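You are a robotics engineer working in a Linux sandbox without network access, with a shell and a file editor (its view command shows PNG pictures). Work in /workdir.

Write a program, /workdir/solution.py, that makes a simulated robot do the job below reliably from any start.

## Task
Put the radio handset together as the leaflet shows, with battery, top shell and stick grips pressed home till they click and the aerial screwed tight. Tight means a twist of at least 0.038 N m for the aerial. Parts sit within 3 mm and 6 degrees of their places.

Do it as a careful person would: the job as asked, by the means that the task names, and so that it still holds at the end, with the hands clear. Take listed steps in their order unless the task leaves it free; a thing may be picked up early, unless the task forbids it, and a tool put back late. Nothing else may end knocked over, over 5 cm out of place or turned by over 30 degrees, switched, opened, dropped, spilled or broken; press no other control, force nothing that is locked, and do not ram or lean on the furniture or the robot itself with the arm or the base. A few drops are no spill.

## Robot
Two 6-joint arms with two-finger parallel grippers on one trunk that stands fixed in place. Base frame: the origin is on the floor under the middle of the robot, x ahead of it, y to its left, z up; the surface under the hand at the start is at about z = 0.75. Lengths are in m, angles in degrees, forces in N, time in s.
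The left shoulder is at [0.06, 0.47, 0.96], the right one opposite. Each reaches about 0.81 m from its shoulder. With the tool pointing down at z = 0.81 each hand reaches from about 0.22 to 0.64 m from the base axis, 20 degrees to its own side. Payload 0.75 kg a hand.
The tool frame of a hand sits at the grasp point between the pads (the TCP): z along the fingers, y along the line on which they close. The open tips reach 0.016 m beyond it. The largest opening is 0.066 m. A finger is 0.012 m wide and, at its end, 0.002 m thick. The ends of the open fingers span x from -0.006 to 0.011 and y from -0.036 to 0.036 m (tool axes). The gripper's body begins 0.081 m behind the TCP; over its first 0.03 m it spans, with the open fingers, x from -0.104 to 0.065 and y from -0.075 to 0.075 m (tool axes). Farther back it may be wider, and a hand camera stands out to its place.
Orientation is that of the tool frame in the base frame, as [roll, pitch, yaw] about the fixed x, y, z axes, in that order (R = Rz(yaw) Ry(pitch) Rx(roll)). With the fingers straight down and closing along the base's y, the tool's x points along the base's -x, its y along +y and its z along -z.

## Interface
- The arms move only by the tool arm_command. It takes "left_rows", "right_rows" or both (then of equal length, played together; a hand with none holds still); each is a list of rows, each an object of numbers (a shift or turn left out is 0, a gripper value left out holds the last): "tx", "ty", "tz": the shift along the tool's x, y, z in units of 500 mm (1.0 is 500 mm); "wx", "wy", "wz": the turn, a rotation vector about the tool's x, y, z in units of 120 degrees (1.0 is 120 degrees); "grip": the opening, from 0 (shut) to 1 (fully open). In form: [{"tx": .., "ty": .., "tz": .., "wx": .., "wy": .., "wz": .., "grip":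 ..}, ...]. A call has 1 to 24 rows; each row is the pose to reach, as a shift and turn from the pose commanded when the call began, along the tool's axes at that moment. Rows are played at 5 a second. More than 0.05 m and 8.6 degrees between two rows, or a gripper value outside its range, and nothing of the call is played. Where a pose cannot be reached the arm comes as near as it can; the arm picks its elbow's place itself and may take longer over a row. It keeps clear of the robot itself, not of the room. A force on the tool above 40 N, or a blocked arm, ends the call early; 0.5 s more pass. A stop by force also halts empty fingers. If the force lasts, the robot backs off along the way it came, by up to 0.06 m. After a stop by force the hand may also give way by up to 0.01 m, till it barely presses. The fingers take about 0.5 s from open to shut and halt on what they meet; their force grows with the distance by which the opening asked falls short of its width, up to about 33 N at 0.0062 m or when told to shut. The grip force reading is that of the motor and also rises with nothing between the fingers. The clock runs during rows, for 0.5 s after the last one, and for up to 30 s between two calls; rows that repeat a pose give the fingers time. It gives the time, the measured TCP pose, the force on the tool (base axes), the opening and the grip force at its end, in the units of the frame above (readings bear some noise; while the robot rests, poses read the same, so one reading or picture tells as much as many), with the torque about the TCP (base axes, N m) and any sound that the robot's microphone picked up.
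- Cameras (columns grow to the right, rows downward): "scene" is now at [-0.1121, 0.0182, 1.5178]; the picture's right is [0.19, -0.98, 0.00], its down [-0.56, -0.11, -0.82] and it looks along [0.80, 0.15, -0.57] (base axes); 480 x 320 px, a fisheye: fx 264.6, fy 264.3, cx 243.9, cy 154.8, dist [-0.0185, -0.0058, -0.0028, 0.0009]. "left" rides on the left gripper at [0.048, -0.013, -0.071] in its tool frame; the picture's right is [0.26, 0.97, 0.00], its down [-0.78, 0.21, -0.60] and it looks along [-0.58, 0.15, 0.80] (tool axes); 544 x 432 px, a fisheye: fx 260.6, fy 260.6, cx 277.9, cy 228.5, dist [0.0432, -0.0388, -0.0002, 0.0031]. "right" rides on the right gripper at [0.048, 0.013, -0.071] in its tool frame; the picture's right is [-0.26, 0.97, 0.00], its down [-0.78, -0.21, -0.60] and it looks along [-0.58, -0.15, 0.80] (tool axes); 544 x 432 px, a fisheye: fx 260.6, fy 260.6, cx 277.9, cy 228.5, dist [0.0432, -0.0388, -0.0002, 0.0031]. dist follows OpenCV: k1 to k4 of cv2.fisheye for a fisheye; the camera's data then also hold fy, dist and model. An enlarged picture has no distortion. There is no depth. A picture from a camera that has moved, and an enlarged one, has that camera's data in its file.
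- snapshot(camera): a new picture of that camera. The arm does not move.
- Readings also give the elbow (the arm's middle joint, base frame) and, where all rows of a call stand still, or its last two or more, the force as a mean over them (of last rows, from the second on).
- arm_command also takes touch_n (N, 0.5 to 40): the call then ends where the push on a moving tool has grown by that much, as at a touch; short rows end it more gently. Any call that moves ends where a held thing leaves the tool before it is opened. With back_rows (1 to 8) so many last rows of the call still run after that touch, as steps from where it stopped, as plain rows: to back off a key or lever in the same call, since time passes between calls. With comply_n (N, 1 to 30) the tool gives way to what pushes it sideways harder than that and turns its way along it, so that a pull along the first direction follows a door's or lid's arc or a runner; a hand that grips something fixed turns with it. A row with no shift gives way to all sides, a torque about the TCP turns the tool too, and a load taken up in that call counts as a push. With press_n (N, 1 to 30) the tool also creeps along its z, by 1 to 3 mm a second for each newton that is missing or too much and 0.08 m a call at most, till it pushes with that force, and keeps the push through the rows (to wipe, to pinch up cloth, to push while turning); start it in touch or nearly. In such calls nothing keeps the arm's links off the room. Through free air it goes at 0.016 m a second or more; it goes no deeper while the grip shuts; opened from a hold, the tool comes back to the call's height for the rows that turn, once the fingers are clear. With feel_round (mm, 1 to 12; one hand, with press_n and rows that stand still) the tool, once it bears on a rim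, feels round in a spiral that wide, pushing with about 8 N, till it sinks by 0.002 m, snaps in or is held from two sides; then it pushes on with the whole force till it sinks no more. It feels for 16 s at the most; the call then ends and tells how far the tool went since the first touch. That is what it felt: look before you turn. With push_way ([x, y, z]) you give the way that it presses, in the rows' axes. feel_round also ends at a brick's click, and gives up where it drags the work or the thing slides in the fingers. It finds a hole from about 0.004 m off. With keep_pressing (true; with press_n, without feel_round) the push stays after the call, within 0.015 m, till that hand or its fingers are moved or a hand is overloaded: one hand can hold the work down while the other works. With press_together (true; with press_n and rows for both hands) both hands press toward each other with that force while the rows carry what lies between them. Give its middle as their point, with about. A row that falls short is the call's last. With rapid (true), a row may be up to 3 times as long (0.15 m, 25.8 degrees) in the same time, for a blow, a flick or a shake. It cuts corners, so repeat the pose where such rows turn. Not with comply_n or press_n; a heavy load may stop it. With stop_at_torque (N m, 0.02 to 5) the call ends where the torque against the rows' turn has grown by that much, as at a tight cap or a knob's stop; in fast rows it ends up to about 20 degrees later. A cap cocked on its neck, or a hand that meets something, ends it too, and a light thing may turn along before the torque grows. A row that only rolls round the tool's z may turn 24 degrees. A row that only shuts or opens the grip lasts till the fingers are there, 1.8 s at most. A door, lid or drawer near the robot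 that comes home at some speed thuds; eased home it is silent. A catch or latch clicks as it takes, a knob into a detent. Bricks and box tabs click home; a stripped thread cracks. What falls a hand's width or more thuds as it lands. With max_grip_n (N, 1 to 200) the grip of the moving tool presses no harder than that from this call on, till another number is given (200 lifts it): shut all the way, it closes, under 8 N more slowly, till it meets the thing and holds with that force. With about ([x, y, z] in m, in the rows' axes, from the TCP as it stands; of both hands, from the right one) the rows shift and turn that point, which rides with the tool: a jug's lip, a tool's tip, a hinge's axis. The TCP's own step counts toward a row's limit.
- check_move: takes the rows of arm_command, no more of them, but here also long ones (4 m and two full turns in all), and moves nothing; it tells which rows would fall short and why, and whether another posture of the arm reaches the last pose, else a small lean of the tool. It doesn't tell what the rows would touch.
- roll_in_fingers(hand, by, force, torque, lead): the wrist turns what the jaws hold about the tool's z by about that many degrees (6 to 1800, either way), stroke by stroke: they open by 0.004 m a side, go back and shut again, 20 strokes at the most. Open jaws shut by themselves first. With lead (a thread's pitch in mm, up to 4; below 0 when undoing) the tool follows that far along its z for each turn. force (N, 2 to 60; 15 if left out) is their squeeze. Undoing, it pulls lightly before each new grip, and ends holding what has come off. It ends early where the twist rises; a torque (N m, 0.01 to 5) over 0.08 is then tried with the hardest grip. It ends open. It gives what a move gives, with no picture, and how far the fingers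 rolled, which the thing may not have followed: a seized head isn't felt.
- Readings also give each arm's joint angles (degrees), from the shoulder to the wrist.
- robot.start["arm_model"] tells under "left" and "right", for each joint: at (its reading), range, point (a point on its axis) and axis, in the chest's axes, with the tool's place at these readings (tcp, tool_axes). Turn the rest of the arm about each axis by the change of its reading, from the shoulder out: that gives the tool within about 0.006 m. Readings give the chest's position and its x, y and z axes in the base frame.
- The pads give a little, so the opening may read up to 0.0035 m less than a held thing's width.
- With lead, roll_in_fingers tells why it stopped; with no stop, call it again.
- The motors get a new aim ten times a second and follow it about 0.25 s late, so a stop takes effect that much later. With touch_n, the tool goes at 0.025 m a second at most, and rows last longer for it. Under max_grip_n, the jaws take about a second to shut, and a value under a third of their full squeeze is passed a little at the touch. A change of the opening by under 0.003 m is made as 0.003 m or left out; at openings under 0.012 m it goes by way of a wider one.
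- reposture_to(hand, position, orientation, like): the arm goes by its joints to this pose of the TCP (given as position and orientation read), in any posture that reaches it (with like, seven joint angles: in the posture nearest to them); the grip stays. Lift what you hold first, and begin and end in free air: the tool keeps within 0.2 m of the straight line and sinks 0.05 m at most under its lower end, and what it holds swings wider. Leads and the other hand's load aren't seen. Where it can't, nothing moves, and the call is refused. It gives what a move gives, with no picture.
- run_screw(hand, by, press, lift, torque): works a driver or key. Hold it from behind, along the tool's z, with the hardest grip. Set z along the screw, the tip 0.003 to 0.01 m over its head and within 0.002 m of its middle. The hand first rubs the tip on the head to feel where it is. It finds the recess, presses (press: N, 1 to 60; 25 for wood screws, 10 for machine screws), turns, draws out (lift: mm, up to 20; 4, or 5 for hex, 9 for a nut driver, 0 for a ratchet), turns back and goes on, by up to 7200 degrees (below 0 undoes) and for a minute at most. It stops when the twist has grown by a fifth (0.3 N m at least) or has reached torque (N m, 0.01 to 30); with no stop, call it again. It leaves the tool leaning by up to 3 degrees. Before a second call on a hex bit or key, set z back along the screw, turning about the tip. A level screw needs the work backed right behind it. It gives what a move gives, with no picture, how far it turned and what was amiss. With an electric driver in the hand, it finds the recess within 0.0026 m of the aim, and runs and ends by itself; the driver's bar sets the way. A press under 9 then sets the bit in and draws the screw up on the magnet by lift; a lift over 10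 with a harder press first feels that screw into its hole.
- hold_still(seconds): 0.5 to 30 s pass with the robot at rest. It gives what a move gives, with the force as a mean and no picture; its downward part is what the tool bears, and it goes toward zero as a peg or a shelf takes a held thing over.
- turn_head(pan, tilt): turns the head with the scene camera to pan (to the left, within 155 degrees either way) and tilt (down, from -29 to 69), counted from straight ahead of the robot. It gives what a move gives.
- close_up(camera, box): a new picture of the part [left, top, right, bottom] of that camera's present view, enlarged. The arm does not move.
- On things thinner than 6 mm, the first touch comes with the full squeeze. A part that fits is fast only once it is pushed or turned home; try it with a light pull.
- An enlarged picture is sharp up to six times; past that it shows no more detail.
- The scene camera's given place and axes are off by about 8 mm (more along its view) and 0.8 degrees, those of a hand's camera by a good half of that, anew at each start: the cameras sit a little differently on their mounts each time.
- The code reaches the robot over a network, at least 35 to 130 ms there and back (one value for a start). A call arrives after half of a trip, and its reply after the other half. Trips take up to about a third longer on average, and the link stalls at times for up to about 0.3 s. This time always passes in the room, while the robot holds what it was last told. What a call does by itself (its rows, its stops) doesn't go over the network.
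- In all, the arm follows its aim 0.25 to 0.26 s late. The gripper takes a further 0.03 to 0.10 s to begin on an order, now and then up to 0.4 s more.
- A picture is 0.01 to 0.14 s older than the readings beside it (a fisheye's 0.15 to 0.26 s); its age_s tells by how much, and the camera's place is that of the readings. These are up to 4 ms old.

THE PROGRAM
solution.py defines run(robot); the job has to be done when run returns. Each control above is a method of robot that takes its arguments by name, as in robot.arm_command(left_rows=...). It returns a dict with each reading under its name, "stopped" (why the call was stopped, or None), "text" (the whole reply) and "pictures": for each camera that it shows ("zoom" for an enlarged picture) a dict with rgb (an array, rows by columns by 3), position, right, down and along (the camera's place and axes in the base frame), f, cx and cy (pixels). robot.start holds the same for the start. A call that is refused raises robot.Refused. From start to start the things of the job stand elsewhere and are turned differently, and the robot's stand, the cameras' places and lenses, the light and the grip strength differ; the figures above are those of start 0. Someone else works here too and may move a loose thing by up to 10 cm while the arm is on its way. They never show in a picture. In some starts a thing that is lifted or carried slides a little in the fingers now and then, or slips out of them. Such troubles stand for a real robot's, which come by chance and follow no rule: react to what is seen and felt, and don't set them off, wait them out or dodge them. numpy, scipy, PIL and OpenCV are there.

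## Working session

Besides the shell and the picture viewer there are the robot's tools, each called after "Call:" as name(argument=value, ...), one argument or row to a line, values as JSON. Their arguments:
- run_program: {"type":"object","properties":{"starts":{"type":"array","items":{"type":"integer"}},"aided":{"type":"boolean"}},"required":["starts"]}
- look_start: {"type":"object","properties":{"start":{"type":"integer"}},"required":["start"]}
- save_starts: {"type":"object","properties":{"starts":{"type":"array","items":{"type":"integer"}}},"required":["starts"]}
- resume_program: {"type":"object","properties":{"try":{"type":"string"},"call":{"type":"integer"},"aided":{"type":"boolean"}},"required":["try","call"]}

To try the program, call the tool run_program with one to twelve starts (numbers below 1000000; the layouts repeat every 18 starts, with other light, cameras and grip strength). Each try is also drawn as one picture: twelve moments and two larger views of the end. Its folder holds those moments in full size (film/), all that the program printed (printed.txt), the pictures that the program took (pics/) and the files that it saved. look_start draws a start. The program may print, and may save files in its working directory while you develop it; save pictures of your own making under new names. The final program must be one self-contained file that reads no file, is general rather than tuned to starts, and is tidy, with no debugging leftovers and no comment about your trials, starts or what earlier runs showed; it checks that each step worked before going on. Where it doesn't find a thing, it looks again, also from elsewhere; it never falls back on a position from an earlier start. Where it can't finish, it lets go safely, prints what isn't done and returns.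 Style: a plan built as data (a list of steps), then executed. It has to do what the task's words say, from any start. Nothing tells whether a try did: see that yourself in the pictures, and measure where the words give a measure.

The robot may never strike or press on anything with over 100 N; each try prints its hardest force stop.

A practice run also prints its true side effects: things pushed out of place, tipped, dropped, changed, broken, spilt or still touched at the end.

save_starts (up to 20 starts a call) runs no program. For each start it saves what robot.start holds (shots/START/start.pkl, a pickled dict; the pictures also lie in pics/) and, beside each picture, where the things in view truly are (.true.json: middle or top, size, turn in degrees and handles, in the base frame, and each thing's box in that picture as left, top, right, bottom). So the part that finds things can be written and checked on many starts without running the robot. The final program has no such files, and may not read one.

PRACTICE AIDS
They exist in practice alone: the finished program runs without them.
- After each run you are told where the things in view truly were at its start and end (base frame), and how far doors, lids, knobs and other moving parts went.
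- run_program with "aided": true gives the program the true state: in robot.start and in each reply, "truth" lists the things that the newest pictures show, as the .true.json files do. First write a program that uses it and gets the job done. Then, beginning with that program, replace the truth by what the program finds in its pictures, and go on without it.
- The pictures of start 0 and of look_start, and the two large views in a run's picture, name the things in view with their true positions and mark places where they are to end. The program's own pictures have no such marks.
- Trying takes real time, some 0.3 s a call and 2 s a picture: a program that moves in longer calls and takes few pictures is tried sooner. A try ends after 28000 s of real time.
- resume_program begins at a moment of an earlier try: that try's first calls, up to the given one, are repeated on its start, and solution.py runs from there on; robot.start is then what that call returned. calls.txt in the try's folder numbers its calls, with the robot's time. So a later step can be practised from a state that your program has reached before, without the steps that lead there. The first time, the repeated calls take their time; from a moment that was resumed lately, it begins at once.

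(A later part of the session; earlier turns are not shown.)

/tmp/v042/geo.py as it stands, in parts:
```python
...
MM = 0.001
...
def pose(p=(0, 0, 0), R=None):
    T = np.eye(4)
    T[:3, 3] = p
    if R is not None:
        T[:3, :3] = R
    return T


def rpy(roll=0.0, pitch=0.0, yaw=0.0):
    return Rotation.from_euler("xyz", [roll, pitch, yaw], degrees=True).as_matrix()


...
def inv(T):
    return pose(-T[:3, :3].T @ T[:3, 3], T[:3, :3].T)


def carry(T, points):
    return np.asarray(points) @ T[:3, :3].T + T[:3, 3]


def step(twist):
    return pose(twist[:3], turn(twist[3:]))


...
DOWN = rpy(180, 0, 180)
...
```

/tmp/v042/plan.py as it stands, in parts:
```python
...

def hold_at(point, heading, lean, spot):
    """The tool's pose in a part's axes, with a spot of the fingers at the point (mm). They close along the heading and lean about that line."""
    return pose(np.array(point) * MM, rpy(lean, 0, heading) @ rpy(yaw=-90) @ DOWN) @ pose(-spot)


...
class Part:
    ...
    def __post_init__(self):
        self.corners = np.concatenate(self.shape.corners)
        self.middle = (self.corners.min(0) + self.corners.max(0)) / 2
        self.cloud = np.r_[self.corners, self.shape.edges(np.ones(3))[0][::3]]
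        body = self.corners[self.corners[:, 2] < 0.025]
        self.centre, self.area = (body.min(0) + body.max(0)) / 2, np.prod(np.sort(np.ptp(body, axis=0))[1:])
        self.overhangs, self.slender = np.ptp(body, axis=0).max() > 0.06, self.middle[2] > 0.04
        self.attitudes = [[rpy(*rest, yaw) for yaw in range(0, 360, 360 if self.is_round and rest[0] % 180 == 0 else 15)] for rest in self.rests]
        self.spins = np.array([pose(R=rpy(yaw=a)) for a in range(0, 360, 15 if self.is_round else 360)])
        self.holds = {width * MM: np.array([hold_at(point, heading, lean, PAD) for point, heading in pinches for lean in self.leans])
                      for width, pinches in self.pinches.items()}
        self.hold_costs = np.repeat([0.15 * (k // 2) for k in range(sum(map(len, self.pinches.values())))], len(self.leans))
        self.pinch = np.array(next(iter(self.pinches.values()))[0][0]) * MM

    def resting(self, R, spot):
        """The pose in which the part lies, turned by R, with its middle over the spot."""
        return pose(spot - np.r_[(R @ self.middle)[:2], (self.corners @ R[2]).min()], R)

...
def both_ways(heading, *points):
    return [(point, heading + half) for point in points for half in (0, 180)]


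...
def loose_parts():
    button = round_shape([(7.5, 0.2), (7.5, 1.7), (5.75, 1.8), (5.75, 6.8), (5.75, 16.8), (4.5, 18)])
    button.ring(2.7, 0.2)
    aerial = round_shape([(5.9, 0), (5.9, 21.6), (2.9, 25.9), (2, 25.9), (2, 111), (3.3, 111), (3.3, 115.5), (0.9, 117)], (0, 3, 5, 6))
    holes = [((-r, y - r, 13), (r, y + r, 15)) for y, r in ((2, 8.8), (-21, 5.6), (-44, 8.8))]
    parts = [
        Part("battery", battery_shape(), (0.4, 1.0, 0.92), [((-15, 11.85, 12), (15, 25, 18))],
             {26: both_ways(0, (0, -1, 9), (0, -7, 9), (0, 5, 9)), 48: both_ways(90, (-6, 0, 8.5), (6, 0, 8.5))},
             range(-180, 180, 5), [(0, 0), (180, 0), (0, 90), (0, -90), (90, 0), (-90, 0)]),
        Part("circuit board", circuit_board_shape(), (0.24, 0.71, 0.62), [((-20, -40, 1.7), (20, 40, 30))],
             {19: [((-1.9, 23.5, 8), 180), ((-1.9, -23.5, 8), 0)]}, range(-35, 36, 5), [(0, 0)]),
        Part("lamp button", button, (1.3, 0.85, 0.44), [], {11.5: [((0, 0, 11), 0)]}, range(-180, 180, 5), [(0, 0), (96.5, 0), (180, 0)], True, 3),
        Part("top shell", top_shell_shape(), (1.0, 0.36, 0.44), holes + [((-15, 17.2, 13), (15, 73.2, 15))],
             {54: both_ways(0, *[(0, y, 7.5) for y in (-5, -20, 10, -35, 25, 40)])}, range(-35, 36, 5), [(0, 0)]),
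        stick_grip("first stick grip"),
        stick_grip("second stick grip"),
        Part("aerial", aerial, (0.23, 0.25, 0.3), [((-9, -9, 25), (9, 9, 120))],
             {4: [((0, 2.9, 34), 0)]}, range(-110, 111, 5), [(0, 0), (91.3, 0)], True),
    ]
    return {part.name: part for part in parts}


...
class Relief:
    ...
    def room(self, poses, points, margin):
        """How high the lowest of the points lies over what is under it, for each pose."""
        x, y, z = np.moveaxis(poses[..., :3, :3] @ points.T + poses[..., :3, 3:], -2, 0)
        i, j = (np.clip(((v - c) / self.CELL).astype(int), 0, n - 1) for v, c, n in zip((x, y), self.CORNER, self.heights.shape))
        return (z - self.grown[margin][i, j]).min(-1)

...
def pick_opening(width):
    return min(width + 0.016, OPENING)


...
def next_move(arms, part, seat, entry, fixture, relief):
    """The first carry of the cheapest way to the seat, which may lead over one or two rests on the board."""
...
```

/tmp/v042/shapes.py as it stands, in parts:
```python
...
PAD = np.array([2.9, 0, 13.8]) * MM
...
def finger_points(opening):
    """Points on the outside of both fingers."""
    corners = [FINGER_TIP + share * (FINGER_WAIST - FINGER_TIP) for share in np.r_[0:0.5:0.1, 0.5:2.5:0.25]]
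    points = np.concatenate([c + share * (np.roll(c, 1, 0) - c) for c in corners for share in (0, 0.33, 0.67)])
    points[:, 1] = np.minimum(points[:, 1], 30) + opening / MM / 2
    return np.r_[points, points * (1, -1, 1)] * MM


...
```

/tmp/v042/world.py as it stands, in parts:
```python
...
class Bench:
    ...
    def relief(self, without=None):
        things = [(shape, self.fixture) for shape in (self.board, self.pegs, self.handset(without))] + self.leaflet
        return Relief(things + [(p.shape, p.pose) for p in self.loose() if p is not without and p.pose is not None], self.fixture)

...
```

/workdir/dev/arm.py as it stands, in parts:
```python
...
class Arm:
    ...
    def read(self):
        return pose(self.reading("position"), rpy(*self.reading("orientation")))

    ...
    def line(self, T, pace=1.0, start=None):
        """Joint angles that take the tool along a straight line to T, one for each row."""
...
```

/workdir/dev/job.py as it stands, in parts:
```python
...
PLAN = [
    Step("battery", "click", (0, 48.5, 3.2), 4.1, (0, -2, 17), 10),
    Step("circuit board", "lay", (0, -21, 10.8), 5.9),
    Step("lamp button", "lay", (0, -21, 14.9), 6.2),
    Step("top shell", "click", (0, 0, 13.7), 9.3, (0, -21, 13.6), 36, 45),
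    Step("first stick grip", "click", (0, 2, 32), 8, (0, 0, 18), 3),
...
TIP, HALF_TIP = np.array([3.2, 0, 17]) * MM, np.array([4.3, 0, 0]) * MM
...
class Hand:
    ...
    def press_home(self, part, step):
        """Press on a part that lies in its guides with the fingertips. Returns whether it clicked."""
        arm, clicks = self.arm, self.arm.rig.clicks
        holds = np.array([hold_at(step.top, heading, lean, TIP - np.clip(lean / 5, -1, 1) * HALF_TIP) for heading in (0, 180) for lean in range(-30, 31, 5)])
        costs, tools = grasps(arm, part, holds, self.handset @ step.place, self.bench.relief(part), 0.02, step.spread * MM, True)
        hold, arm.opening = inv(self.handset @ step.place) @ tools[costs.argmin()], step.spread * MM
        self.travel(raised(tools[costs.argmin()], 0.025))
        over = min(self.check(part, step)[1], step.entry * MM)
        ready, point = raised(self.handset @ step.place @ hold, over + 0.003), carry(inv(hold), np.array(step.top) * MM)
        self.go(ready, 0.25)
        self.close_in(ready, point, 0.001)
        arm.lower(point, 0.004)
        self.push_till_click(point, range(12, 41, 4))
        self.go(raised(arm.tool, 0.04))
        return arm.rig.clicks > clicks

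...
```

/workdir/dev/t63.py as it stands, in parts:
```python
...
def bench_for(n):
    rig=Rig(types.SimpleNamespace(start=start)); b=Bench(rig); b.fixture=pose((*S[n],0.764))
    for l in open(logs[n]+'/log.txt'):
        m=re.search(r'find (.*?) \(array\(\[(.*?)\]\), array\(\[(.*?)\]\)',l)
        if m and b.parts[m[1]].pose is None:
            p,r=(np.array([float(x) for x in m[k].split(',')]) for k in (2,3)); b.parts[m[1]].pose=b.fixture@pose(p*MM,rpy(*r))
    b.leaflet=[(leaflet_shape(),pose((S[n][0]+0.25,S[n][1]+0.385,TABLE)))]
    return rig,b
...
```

```bash
cd /workdir/dev; cat > t65.py <<'E'
from t63 import *
np.set_printoptions(precision=2)
rig,b=bench_for(8)
part=b.parts['battery']; part.pose=b.fixture@pose(np.array([-54.3,-27.8,21.1])*MM,rpy(-79,-59.6,-26.9))
print(part.pose[:3,:3]); print((carry(inv(b.fixture)@part.pose,part.corners)*1e3))
rel=b.relief(part)
for arm in rig.arms:
  for w,holds in part.holds.items():
    tools=part.pose@holds
    lean=np.degrees(np.arccos(np.clip(-tools[...,2,2],-1,1)))
    print(arm.side,w,'closing z',np.abs(tools[:,2,1]).min(),'lean',lean.min())
    ok=lean<66
    print('  tight',np.sort(rel.room(tools[ok],finger_points(pick_opening(w)),0))[-5:]*1e3 if ok.any() else None)
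E
python3 t65.py
```

```text
[[ 0.45  0.84  0.3 ]
 [-0.23 -0.21  0.95]
 [ 0.86 -0.5   0.1 ]]
[[-27.02 -19.79  24.02]
 [-26.55 -19.88  23.42]
 [-26.63 -19.78  22.66]
 [-37.46 -14.28   1.96]
 [-38.02 -14.06   1.5 ]
 [-38.75 -13.84   1.6 ]
 [-74.76  -4.73  22.86]
 [-75.22  -4.65  23.46]
 [-75.15  -4.75  24.22]
 [-64.32 -10.24  44.92]
 [-63.75 -10.46  45.38]
 [-63.03 -10.68  45.28]
 [-31.48 -34.04  22.57]
 [-31.01 -34.13  21.97]
 [-31.09 -34.03  21.21]
 [-41.92 -28.53   0.51]
 [-42.48 -28.31   0.05]
 [-43.21 -28.09   0.15]
 [-79.22 -18.98  21.41]
 [-79.68 -18.89  22.01]
 [-79.61 -18.99  22.77]
 [-68.78 -24.49  43.47]
 [-68.21 -24.71  43.93]
 [-67.49 -24.93  43.83]
 [-26.94 -19.06  23.83]
 [-26.62 -19.12  23.41]
 [-26.67 -19.05  22.88]
 [-37.5  -13.55   2.18]
 [-37.9  -13.4    1.85]
 [-38.41 -13.24   1.92]
 [-74.42  -4.13  23.18]
 [-74.74  -4.07  23.61]
 [-74.69  -4.14  24.13]
 [-63.86  -9.64  44.84]
 [-63.46  -9.8   45.16]
 [-62.95  -9.95  45.09]
 [-31.82 -34.64  22.25]
 [-31.5  -34.7   21.82]
 [-31.55 -34.63  21.3 ]
 [-42.38 -29.13   0.6 ]
 [-42.77 -28.98   0.27]
 [-43.28 -28.82   0.34]
 [-79.29 -19.71  21.6 ]
 [-79.62 -19.65  22.02]
 [-79.57 -19.72  22.55]
 [-68.74 -25.22  43.25]
 [-68.34 -25.37  43.58]
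 [-67.83 -25.53  43.51]
 [-27.17 -18.62  23.26]
 [-27.16 -18.62  23.26]
 [-27.16 -18.62  23.25]
 [-37.99 -13.12   2.55]
 [-38.   -13.12   2.55]
 [-38.01 -13.12   2.55]
 [-74.02  -4.01  23.81]
 [-74.02  -4.01  23.81]
 [-74.02  -4.01  23.82]
 [-63.19  -9.5   44.52]
 [-63.18  -9.5   44.53]
 [-63.18  -9.51  44.53]
 [-32.22 -34.77  21.62]
 [-32.22 -34.77  21.62]
 [-32.22 -34.76  21.61]
 [-43.05 -29.27   0.91]
 [-43.05 -29.27   0.9 ]
 [-43.06 -29.27   0.91]
 [-79.07 -20.15  22.17]
 [-79.08 -20.15  22.17]
 [-79.08 -20.15  22.18]
 [-68.24 -25.65  42.88]
 [-68.24 -25.65  42.88]
 [-68.23 -25.65  42.88]
 [-35.81 -23.38   8.66]
 [-36.41 -24.66   8.18]
 [-37.21 -25.43   7.16]
 [-37.98 -25.47   5.87]
 [-38.52 -24.77   4.66]
 [-38.68 -23.51   3.85]
 [-38.42 -22.05   3.65]
 [-37.82 -20.76   4.13]
 [-37.02 -19.99   5.15]
 [-36.25 -19.96   6.43]
 [-35.71 -20.66   7.65]
 [-35.55 -21.91   8.46]
 [-33.11 -24.06   7.07]
 [-33.72 -25.35   6.59]
 [-34.51 -26.11   5.57]
 [-35.28 -26.15   4.29]
 [-35.82 -25.45   3.07]
 [-35.99 -24.2    2.26]
 [-35.73 -22.73   2.06]
 [-35.12 -21.44   2.54]
 [-34.33 -20.68   3.56]
 [-33.56 -20.64   4.85]
 [-33.02 -21.34   6.06]
 [-32.86 -22.59   6.87]
 [-29.76 -26.44  20.21]
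 [-30.53 -28.09  19.61]
 [-31.55 -29.06  18.31]
 [-32.53 -29.11  16.67]
 [-33.22 -28.22  15.12]
 [-33.42 -26.62  14.08]
 [-33.1  -24.75  13.83]
 [-32.32 -23.11  14.44]
 [-31.31 -22.13  15.74]
 [-30.33 -22.08  17.38]
 [-29.64 -22.98  18.93]
 [-29.43 -24.57  19.96]
 [-27.07 -27.13  18.62]
 [-27.84 -28.77  18.02]
 [-28.85 -29.75  16.72]
 [-29.84 -29.79  15.08]
 [-30.52 -28.9   13.53]
 [-30.73 -27.3   12.49]
 [-30.41 -25.43  12.24]
 [-29.63 -23.79  12.85]
 [-28.62 -22.81  14.15]
 [-27.64 -22.76  15.79]
 [-26.95 -23.66  17.34]
 [-26.74 -25.25  18.38]]
left 0.026000000000000002 closing z 0.8625136692072574 lean 59.60511962879628
  tight [3.91 3.94 4.   4.12 4.13]
left 0.048 closing z 0.496736498603677 lean 29.81366091174914
  tight [-6.18 -6.1  -5.98 -5.77 -5.45]
right 0.026000000000000002 closing z 0.8625136692072574 lean 59.60511962879628
  tight [3.91 3.94 4.   4.12 4.13]
right 0.048 closing z 0.496736498603677 lean 29.81366091174914
  tight [-6.18 -6.1  -5.98 -5.77 -5.45]
```

```bash
cd /workdir/dev; grep -v "      J" ../runs/045_start550/log.txt | cut -c1-190 | grep -n -B32 -A30 "does not click home" | head -90
```

```text
17-  72.0  MOVE left True 0.0 lean 0 0
18-  77.9   fit 7 sight 0.72 [ 2.2 -3.8  1.5  0.1 -0.1  0.1]
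19-  82.9   fit 8 sight 0.63 [ 0.2  0.3  0.1 -0.1 -0.1 -0. ]
20-  86.9     n [ 0.3  0.7 -1.7]
21-  88.7     n [ 0.3 -0.7 -0.4]
22-  90.3   grip 0.0 -> 25.3  29.3 N
23-  97.2   watch 9 0.70 0.70 find [-3.5  0.3 20.3  1.4  0.1 -0.1] in hand [ 4.2  0.  27.8]
24- 100.0   watch 11 0.70 0.66 find [-1.3 -0.1 10.6 -0.3  1.2 -0.9] in hand [ 4.2 -0.3 28. ]
25- 102.8   watch 13 0.71 0.63 find [-0.1  1.6  7.7  0.5  0.1 -0.1] in hand [ 4.1 -0.4 28. ]
26- 112.8     lower 8.2 short 3.5
27- 114.0     push 9 True [ 0.8 -0.3  0. ] F [-5.1  5.5  5.7]
28- 114.0   watch 15 0.69 0.53 find [ 0.4 -1.1  4.7  0.1  0.1  0.1] in hand [ 4.2 -0.4 27.9]
29- 115.9     push 16 True [-0.4  1.4 -2.6] F [-3.   5.  12.9]
30- 117.1     push 20 True [-0.1  1.4 -3.3] F [ 3.1 -2.  15.6]
31- 118.3     push 24 True [-0.   1.5 -3.7] F [ 2.8 -1.7 17.5]
32- 119.5     push 28 True [-0.3  1.7 -5.2] F [-0.3  0.5 24.5]
33- 120.5   watch 17 0.72 0.52 find [-0.1 -1.2  2.2 -5.5  0.2  0.1] in hand [ 2.6 -0.4 25.2]
34- 124.7  >> press_home left
35- 126.9   fit 20 check 0.78 [ 0.9 -1.7  3.2 -4.2 -1.7  1.3]
36- 126.9   CHECK 1.9 3.2 4.7 handset 0.57
37- 131.2     n [-0.7  0.2  1.2]
38- 132.8     n [-0.4  0.4  0.3]
39- 134.8     lower 4.0 short 1.5
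40- 135.9     push 12 True [ 0.3  0.1 -0.2] F [-0.9  0.3  8.1]
41- 137.1     push 16 True [ 0.1  0.3 -0.4] F [ 0.3 -0.5 11.7]
42- 138.3     push 20 True [ 0.   0.5 -0.8] F [ 2.3 -2.2 16.5]
43- 139.5     push 24 True [-0.1  0.6 -0.8] F [-0.3 -0.4 20.7]
44- 140.7     push 28 True [-0.2  0.6 -0.8] F [-1.3  0.1 22.9]
45- 141.9     push 32 True [-0.2  0.7 -0.8] F [ 2.9 -4.2 28.3]
46- 143.1     push 36 True [-0.3  0.6 -0.8] F [-0.2  0.4 33.4]
47- 144.8   TEXT arm_command stopped in row 3 (left hand): the force on the tool passed its limit at 40 N (the readings are from after the stop); the commanded pose is now the measured one
48- 144.8     push 40 False [-0.7  0.1 -0.6] F [ 1.1 -0.5  1.3]
49: 148.4   FAILURE the battery does not click home @ click new carry_out
50- 157.7 ===== review battery cpu 46
51- 157.7 ===== click battery cpu 46
52- 157.7  >> inspect left
53- 163.0   fit 22 check 0.96 [ 1.   0.2  0.2 -0.2  0.2 -0.5]
54- 163.0   CHECK 1.0 0.2 0.5 handset 0.64
55- 163.0  >> press_home left
56- 167.3   fit 24 check 0.72 [ 0.7  1.1  1.4  0.4 -1.3  0.3]
57- 167.3   CHECK 1.3 1.4 1.4 handset 0.64
58- 171.6     n [0.4 0.3 1.9]
59- 173.2     n [-0.3  0.4 -0.5]
60- 175.2     lower 4.0 short 1.4
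61- 176.4     push 12 True [-0.9  1.6 -1.8] F [ 3.8 -5.4  8.7]
62- 177.6     push 16 True [-1.2  1.6 -1.9] F [ 2.9 -2.4 10.6]
63- 178.8   TEXT arm_command heard: snap
64- 178.8     push 20 True [-1.4  1.7 -2.9] F [ 2.4 -1.2 10.7]
65- 182.2   fit 26 check 0.82 [0.  0.9 0.6 0.7 0.  0.1]
66- 182.2   CHECK 0.9 0.6 0.7 handset 0.59
67- 182.2 ===== lay circuit board cpu 48
68- 189.4  MOVE left True 0.1 lean 5 5
69- 196.4   fit 27 sight 0.78 [ 4.  -1.1  2.1 -0.5 -0.4  0.1]
70- 198.8   fit 28 sight 0.75 [ 0.   0.6 -0.1  0.   0.   0.1]
71- 203.2     n [-0.9  0.5  1.2]
72- 204.8     n [-1.   0.6 -1.2]
73- 206.4     n [ 0.3 -0.7  0.4]
74- 207.6   grip 0.0 -> 18.4  29.3 N
75- 213.9   watch 29 0.66 0.69 find [-1.7  0.8 26.2  1.2  1.5 -0.2] in hand [26.8  1.7 19.4]
76- 216.7   watch 31 0.65 0.63 find [ 0.6  0.1 12.4 -0.2 -0.4 -0. ] in hand [26.8  1.7 19.3]
77- 219.2   watch 33 0.67 0.65 find [-0.  -0.8  8.7 -0.2  0.1  0.1] in hand [26.8  1.7 19.3]
78- 225.2     lower 6.5 short -0.4
79- 226.8     d [-0.9  1.3  0.1]
```

```bash
cd /workdir/dev; grep -v "      J" ../runs/045_start553/log.txt | cut -c1-190 | grep -n -B14 -A14 "does not find the handset" | head -60; grep -n "154.9\|166.8" ../runs/045_start548/calls.txt | head; sed -n 1,3p ../runs/045_start548/calls.txt | cut -c1-200
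```

```text
77- 311.4     lower 6.6 short 2.1
78- 312.6     push 9 True [-0.1 -0.1 -1.8] F [-2.5 -5.   2.9]
79- 314.4     d [-1.3  2.  -3. ]
80- 314.4   watch 73 0.61 0.50 find [   0.5   -2.     3.7   -2.6    1.1 -163.5] in hand [10.6  0.7 20.5]
81- 318.1   watch 76 0.43 0.44 find [   0.8   -2.     4.    -0.4   -1.5 -163.5] in hand [10.7  0.7 20.4]
82- 328.9     lower 4.0 short 1.9
83- 330.1     push 9 True [-0.3 -0.1 -0.7] F [ 0.6 -3.8  2.8]
84- 331.9     d [-1.2  2.6 -3.5]
85- 331.9   watch 79 0.63 0.47 find [   1.    -1.8    4.4   -1.1    0.2 -163.4] in hand [10.7  0.7 20.4]
86- 335.6   watch 82 0.48 0.41 find [   1.    -1.8    4.3   -0.3   -0.7 -163.5] in hand [10.7  0.6 20.6]
87- 346.4     lower 4.5 short 2.3
88- 347.6     push 9 True [ 0.4 -0.3 -1.1] F [ 1.6 -6.2  4.4]
89- 349.4     d [-1.2  1.6 -3.9]
90- 349.4   watch 85 0.63 0.45 find [   1.    -1.6    4.9   -1.     0.2 -163.3] in hand [10.8  0.6 20.6]
91: 352.9   FAILURE the hand's camera does not find the handset @ find_handset watch new
92- 357.6  >> put_aside right
93- 357.6  >> set_down right
94- 367.8     lower 4.8 short 2.9
95- 381.7 ===== review lamp button cpu 88
96- 381.7  find lamp button (array([-127.9,  209.7,   -0. ]), array([-0.,  0.,  0.]))
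97- 381.7  >> inspect right
98- 388.2   fit 94 check 0.79 [-0.2 -0.3  0.2  0.3  0.  -0.5]
99- 388.2   CHECK 0.4 0.2 0.5 handset 0.69
100- 388.2 ===== lay lamp button cpu 90
101- 394.6  MOVE left True 0.7 lean 15 15
102- 403.6   fit 95 sight 0.59 [-1.1  0.4  2.6  0.1 -0.1 -0. ]
103- 406.3   fit 96 sight 0.65 [ 0.8  0.3  1.3  0.2 -0.2  0. ]
104- 410.4     n [-0.5  1.4 -0.1]
105- 412.0     n [-0.5  1.4 -0.2]
65:65 154.9 s arm_command
71:71 166.8 s reposture_to
1 4.9 s arm_command
2 9.3 s arm_command
3 10.1 s reposture_to
```

```bash
cd /workdir/dev; mkdir -p /tmp/v045; cp geo.py shapes.py arm.py plan.py world.py job.py /tmp/v045/
python3 - <<'E'
import re
p=open('plan.py').read()
p=p.replace('''def hold_at(point, heading, lean, spot):
    """The tool's pose in a part's axes, with a spot of the fingers at the point (mm). They close along the heading and lean about that line."""
    return pose(np.array(point) * MM, rpy(lean, 0, heading) @ rpy(yaw=-90) @ DOWN) @ pose(-spot)
''','''def hold_at(spot, lean, point, heading, slope=0):
    """The tool's pose in a part's axes, with a spot of the fingers at the point (mm). They close along the heading and slope, and lean about that line."""
    return pose(np.array(point) * MM, rpy(lean, slope, heading) @ rpy(yaw=-90) @ DOWN) @ pose(-spot)
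''')
p=p.replace("[hold_at(point, heading, lean, PAD) for point, heading in pinches for lean in self.leans]","[hold_at(PAD, lean, *pinch) for pinch in pinches for lean in self.leans]")
p=p.replace('''48: both_ways(90, (-6, 0, 8.5), (6, 0, 8.5))},
''','''48: both_ways(90, (-6, 0, 8.5), (6, 0, 8.5)),
              17: [((0, -1, 8.5), 0, 90), ((0, -1, 8.5), 0, -90)]},
''')
open('plan.py','w').write(p)
j=open('job.py').read()
j=j.replace("hold_at(step.top, heading, lean, TIP - np.clip(lean / 5, -1, 1) * HALF_TIP)","hold_at(TIP - np.clip(lean / 5, -1, 1) * HALF_TIP, lean, step.top, heading)")
open('job.py','w').write(j)
E
grep -n "hold_at" *.py | grep -v "^t\|old"
cat > t65.py <<'E'
from t63 import *
import time
np.set_printoptions(precision=0)
def chain(n,T):
    rig,b=bench_for(n); part=b.parts['battery']; part.pose=b.fixture@T; st=PLAN[0]; out=[]
    for k in range(4):
        t=time.process_time()
        m=next_move(rig.arms,part,b.fixture@st.place,st.entry*MM,b.fixture,b.relief(part))
        if m is None: out.append('NONE'); break
        out.append('%s w%.0f c%.1f ln%.0f/%.0f up%s t%.0f'%(m.arm.side[0],m.width*1e3,m.cost,*[np.degrees(np.arccos(-T[2,2])) for T in (m.pick,m.place)],m.goal[2,:3].round()+0,time.process_time()-t))
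        part.pose=m.goal
        if m.last: break
    print(n,' | '.join(out),flush=True)
chain(8,pose(np.array([-54.3,-27.8,21.1])*MM,rpy(-79,-59.6,-26.9)))
P=loose_parts()['battery']
for rest in [(180,0),(0,90),(90,0)]:
    chain(8,P.resting(rpy(*rest,30),np.array([-0.09,0.0,0])))
E
python3 t65.py
```

```text
8 r w17 c15.7 ln16/15 up[1. 0. 0.] t12 | l w48 c9.3 ln45/45 up[0. 0. 1.] t11 | l w26 c0.1 ln5/5 up[0. 0. 1.] t0
8 l w48 c20.2 ln40/50 up[1. 0. 0.] t11 | l w48 c9.4 ln45/45 up[0. 0. 1.] t10 | l w26 c0.1 ln5/5 up[0. 0. 1.] t0
8 l w48 c9.5 ln45/45 up[0. 0. 1.] t10 | l w26 c0.2 ln5/5 up[0. 0. 1.] t0
8 r w26 c9.9 ln40/50 up[0. 0. 1.] t11 | l w26 c0.3 ln5/5 up[0. 0. 1.] t0
```

```bash
cd /workdir/dev; ./b dbg.py
```

```text
(no output)
```

Call:
resume_program(
  try="045_start548",
  call=71,
)

```text
start 548: the program ran to its end; ended at 167 s after 0 calls; force stops 0; side effects: none; picture: runs/046_start548/film.png
truly, at the start (base frame, m): circuit board middle [0.4, 0.12, 0.786], turned -90.0 degrees; lamp button middle [0.446, 0.043, 0.773], turned -18.0 degrees; block battery middle [0.266, -0.08, 0.773], turned 76.0 degrees; top shell middle [0.43, -0.239, 0.771], turned 69.0 degrees; stick grip middle [0.25, 0.003, 0.773], turned -144.0 degrees; stick grip middle [0.288, -0.34, 0.759], turned -45.0 degrees; aerial middle [0.325, -0.272, 0.822], turned -90.0 degrees; lower shell middle [0.365, -0.05, 0.781], turned -90.0 degrees; handset job board middle [0.355, -0.05, 0.761], turned -90.0 degrees; artificial plant middle [0.583, -0.116, 0.781], turned -129.0 degrees; radio handset leaflet middle [0.61, 0.341, 0.883], turned -86.0 degrees; plush flower middle [0.592, -0.249, 0.768]
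truly, at the end (base frame, m): circuit board middle [0.4, 0.12, 0.786], turned -90.0 degrees; lamp button middle [0.446, 0.043, 0.773], turned -18.0 degrees; block battery middle [0.312, -0.069, 0.777], turned -18.0 degrees; top shell middle [0.43, -0.239, 0.771], turned 69.0 degrees; stick grip middle [0.25, 0.003, 0.773], turned -144.0 degrees; stick grip middle [0.288, -0.34, 0.759], turned -45.0 degrees; aerial middle [0.325, -0.272, 0.822], turned -90.0 degrees
CRASH
```

```bash
cd /workdir/dev; cat ../runs/046_start548/log.txt; cat drop.py; ls old; grep -l "resume" *.py
```

```text
   0.0 Traceback (most recent call last):
  File "solution.py", line 2044, in run
    try: _run(robot)
         ~~~~^^^^^^^
  File "solution.py", line 1967, in run
    job = Job(robot)
  File "solution.py", line 1820, in __init__
    self.rig = Rig(robot)
               ~~~^^^^^^^
  File "solution.py", line 646, in __init__
    self.arms = [Arm(self, "left"), Arm(self, "right")]
                 ~~~^^^^^^^^^^^^^^
  File "solution.py", line 681, in __init__
    self.mount = inv(self.aim) @ camera_pose(start["pictures"][side])
                                             ~~~~~~~~~~~~~~~~~^^^^^^
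KeyError: 'left'

del PLAN[1:]
Job.ATTEMPTS=14
_pick=Hand.pick; DROPS=[0,None]
def pick(s,part,move):
    _pick(s,part,move)
    if DROPS[1] is None: DROPS[1]=np.random.default_rng(int(abs(s.arm.rig.robot.start['left_position'][0]*1e4)+abs(s.arm.rig.robot.start['pictures']['scene']['f']*1e3)))
    if not move.last or DROPS[0]>=2: return
    DROPS[0]+=1; r=DROPS[1]; mode=r.choice([0,0,0,1,1,3]); F=s.bench.fixture
    spot=[(r.uniform(-.015,.015),r.uniform(-.05,.07)),(r.choice([-1,1])*r.uniform(.03,.05),r.uniform(-.06,.08)),(-.08,r.uniform(-.03,.08)),(-.075,r.uniform(-.03,.08))][mode]
    sg=r.choice([-1,1]); tilt=[rpy(r.uniform(-10,10)),rpy(r.uniform(-15,15)),rpy(sg*55),rpy(sg*40,-25)][mode]
    best=None
    for spin in r.permutation([-90,-60,-30,0,30,60,90]):
        T=s.overhead(carry(F,(*spot,0.06 if mode!=2 else 0.045)),PAD,spin)[1]@pose(PAD,tilt)@pose(-PAD)
        if np.isfinite(strain(s.arm,T)) and s.bench.relief(part).room(T,BODY,2)>0.005: best=T; break
    say(' >> DROP',mode,np.round(spot,3),best is not None)
    if best is None: return
    s.travel(best); s.arm.grip(0.066); s.part=s.held=part.pose=None; s.go(raised(s.arm.tool,0.03))
    raise Failure('practice drop')
Hand.pick=pick
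before(Hand,'set_down',lambda s,g,p:say('  goal',(inv(s.bench.fixture)@g)[:3,3]*1e3,Rotation.from_matrix(g[:3,:3]).as_euler('xyz',degrees=True),'w',s.width))
arm.py
e1.py
e2.py
e3.py
e4.py
e5.py
geo.py
kin0.py
lib0.py
t1.py
t10.py
t11.py
t12.py
t13.py
t14.py
t15.py
t2.py
t3.py
t4.py
t5.py
t6.py
t7.py
t8.py
t9.py
```

```bash
cd /workdir/dev; cat > resume.py <<'E'
_run2=run
def run(robot):
    pics={c:robot.snapshot(camera=c)['pictures'][c] for c in ('left','right','scene')}
    robot.start['pictures']=pics
    _run2(robot)
E
cat > first.py <<'E'
del PLAN[1:]
E
./b dbg.py resume.py first.py
```

```text
(no output)
```

Call:
resume_program(
  try="045_start548",
  call=71,
)

```text
start 548: the program ran to its end; ended at 486 s after 135 calls; force stops 0; side effects: none; picture: runs/047_start548/film.png
truly, at the start (base frame, m): circuit board middle [0.4, 0.12, 0.786], turned -90.0 degrees; lamp button middle [0.446, 0.043, 0.773], turned -18.0 degrees; block battery middle [0.266, -0.08, 0.773], turned 76.0 degrees; top shell middle [0.43, -0.239, 0.771], turned 69.0 degrees; stick grip middle [0.25, 0.003, 0.773], turned -144.0 degrees; stick grip middle [0.288, -0.34, 0.759], turned -45.0 degrees; aerial middle [0.325, -0.272, 0.822], turned -90.0 degrees; lower shell middle [0.365, -0.05, 0.781], turned -90.0 degrees; handset job board middle [0.355, -0.05, 0.761], turned -90.0 degrees; artificial plant middle [0.583, -0.116, 0.781], turned -129.0 degrees; radio handset leaflet middle [0.61, 0.341, 0.883], turned -86.0 degrees; plush flower middle [0.592, -0.249, 0.768]
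truly, at the end (base frame, m): circuit board middle [0.4, 0.12, 0.786], turned -90.0 degrees; lamp button middle [0.446, 0.043, 0.773], turned -18.0 degrees; block battery middle [0.365, -0.001, 0.776], turned -90.0 degrees; top shell middle [0.43, -0.239, 0.771], turned 69.0 degrees; stick grip middle [0.25, 0.003, 0.773], turned -144.0 degrees; stick grip middle [0.288, -0.34, 0.759], turned -45.0 degrees; aerial middle [0.325, -0.272, 0.822], turned -90.0 degrees
truly, parts that move: drive stick turns from 0 (shut) to 25 (open) degrees: -0 at the start, -0 to -0 on the way, -0 at the end
click battery: the battery lies the other way round
The handset is put together.
```

```bash
cd /workdir/dev; grep -v "      J" ../runs/047_start548/log.txt | cut -c1-170
```

```text
 173.0   fit 0 find_fixture 0.80 [-13.7   6.4  28.1   0.    1.5   0.5]
 173.0   fit 1 find_fixture 0.63 [ 15.6 -12.9 -24.5   0.1  -2.3   0.1]
 173.0 ===== click battery cpu 5
 173.0  find battery (array([-54.5, -27.8,  21.2]), array([-79. , -59.7, -26.9]))
 173.0  find circuit board (array([ 35.6, 170.1,   7. ]), array([ 0. , -0. ,  0.6]))
 173.0  find lamp button (array([80.9, 92.5,  0.1]), array([-0., -0.,  0.]))
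 173.0  find top shell (array([  64.5, -189.3,    0.5]), array([  0. ,   0. , 159.7]))
 173.0  find first stick grip (array([-115.1,   52.9,    0.2]), array([-0., -0.,  0.]))
 173.0  find second stick grip (array([ -77.5, -290.3,  -13.8]), array([ 0.,  0., -0.]))
 173.0  find aerial (array([ -40.2, -222.6,    0.2]), array([-0., -0.,  0.]))
 173.0  >> calibrate right
 223.5   fit 2 find_fingers 0.92 [-3.7 -3.3  4.7 -0.1 -0.2  0. ]
 223.5   fit 3 calibrate 0.66 [ -0.7 -13.3  -0.9  -1.4  -0.1  -2. ]
 229.7   fit 4 calibrate 0.69 [-0.7  0.6 -0.5 -0.2  0.6  0. ]
 238.4   fit 5 calibrate 0.63 [-0.7  0.7  0.2  0.5  0.1 -0.1]
 245.0   fit 6 calibrate 0.59 [ 0.2  0.6  0.1 -0.3 -0.4 -0.2]
 245.0  MOVE right False 15.6 lean 16 15
 252.7   fit 7 sight 0.73 [-4.7  3.9 -0.8 -2.9 -4.3 -0.4]
 256.4   fit 8 sight 0.45 [-5.4  7.6  0.2 -1.8  0.8 -1.6]
 260.8     n [-0.6 -1.8 -5.8]
 262.6     n [-1.1 -2.3 -5.9]
 264.4     n [-1.1 -2.5 -6. ]
 265.6   grip 0.0 -> 16.1  32.3 N
 268.0  >> set_down right
 272.9   fit 10 <genexpr> 0.33 [-0.   1.5  1.9  0.7 -2.7 -3.3]
 272.9   fit 11 <genexpr> 0.39 [-0.7 -8.3  3.3 -1.6 -0.5 -7.6]
 272.9   fit 12 <genexpr> 0.35 [  1.3   1.9   2.1  -0.5  -2.8 -11.7]
 272.9   fit 13 <genexpr> 0.45 [ 1.1 -8.9  3.4 -1.1 -0.8  2.6]
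 272.9   fit 14 <genexpr> 0.31 [  3.2  11.6   0.9  -2.   -5.1 -12.3]
 277.7     lower 11.6 short 0.5
 290.0  >> calibrate left
 308.2   fit 15 find_fingers 0.94 [-1.6 -3.5 -2.1  0.1 -0.2  0.1]
 308.2   fit 16 calibrate 0.68 [ -8.4 -16.2   2.1  -2.6   2.    2.5]
 314.8   fit 17 calibrate 0.69 [-0.7 -0.3  0.2 -0.3  0.1 -0. ]
 323.6   fit 18 calibrate 0.70 [-0.3 -0.2 -0.2  0.1 -0.2  0. ]
 329.9   fit 19 calibrate 0.61 [-0.5  0.3  0.2  0.1  0.4 -0. ]
 329.9  MOVE left False 9.3 lean 45 45
 339.1   fit 20 sight 0.73 [ 0.4  1.4 -5.3 -0.4 -2.5  0.1]
 339.1   FAILURE the battery lies the other way round @ sight pick new
 351.2 ===== review battery cpu 73
 351.2 ===== click battery cpu 73
 351.2  MOVE left False 10.0 lean 48 45
 370.3   fit 21 sight 0.87 [-0.3  3.6 -0.  -0.   0.7  0.1]
 374.4   fit 22 sight 0.79 [ 0.5 -0.5  0.1 -0.3 -3.5 -0.5]
 378.6     n [ 1.2 -0.9  1.8]
 380.1     n [ 0.6 -0.6  0.1]
 381.8   grip 0.0 -> 47.1  32.8 N
 384.4  >> set_down left
 398.4     lower 4.8 short 1.3
 412.3  MOVE left True 0.1 lean 0 0
 422.0   fit 24 sight 0.76 [ 0.1 -1.7  0.1  1.1  0.1 -0.6]
 426.0   fit 25 sight 0.66 [ 0.1 -0.6 -0.   0.1 -0.1  0. ]
 430.1     n [ 0.2  0.3 -0.1]
 431.2   grip 0.0 -> 25.3  33.0 N
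 438.7   watch 26 0.68 0.64 find [-2.2  1.6 19.4  0.5 -0.3  0.3] in hand [ 4.3  0.2 22.6]
 441.2   watch 28 0.68 0.57 find [-1.1  0.5 13.4  0.3  1.1 -0.5] in hand [ 4.3 -0.3 22.7]
 443.8   watch 30 0.70 0.56 find [ 2.7  0.1  7.8 -0.2 -0.1 -0.2] in hand [ 4.3 -0.4 22.7]
 453.7     lower 5.9 short 2.9
 454.9     push 9 True [-0.2 -0.4 -0.2] F [-5.9  7.   5.3]
 454.9   watch 32 0.70 0.53 find [-0.1 -2.1  4.2 -1.3  1.4 -0.1] in hand [ 4.3 -0.5 22.7]
 457.9   watch 34 0.65 0.55 find [ 1.1  1.4  5.2  0.4 -1.1  0.1] in hand [ 4.2 -0.2 22.7]
 468.0     lower 6.9 short 1.2
 469.6     d [-0.2  0.5 -3.4]
 469.6   watch 36 0.67 0.47 find [ 0.2  0.4  3.3  0.5 -1.1 -0.1] in hand [ 4.1 -0.2 22.8]
 471.4   TEXT arm_command heard: snap
 471.4     push 16 True [-1.   0.8 -4. ] F [  7.9 -10.6   9.5]
 472.4   watch 38 0.60 0.61 find [-0.5  1.   0.   1.   0.2 -0.1] in hand [ 4.3 -0.3 22.5]
 476.4   fit 41 check 0.74 [-0.4  1.5  1.2  1.6  0.9  0.3]
 476.4   CHECK 1.5 1.2 1.8 handset 0.64
```

```bash
cd /workdir/dev; ./b; wc /workdir/solution.py; head -30 /workdir/solution.py; grep -n "open(\|pickle\|say(\|dbg\|truth" /workdir/solution.py; md5sum /workdir/solution.py; cp /workdir/solution.py /tmp/final_048.py
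```

```text
 1975 12187 98545 /workdir/solution.py
import collections
import contextlib
import functools
import itertools
import math
from dataclasses import dataclass, field

import cv2
import numpy as np
from scipy.optimize import least_squares
from scipy.spatial import ConvexHull
from scipy.spatial.transform import Rotation

MM = 0.001


# ---------------------------------------------------------------- poses

def pose(p=(0, 0, 0), R=None):
    T = np.eye(4)
    T[:3, 3] = p
    if R is not None:
        T[:3, :3] = R
    return T


def rpy(roll=0.0, pitch=0.0, yaw=0.0):
    return Rotation.from_euler("xyz", [roll, pitch, yaw], degrees=True).as_matrix()


b2f44eb741066c7cf46400d969d76a73  /workdir/solution.py
```

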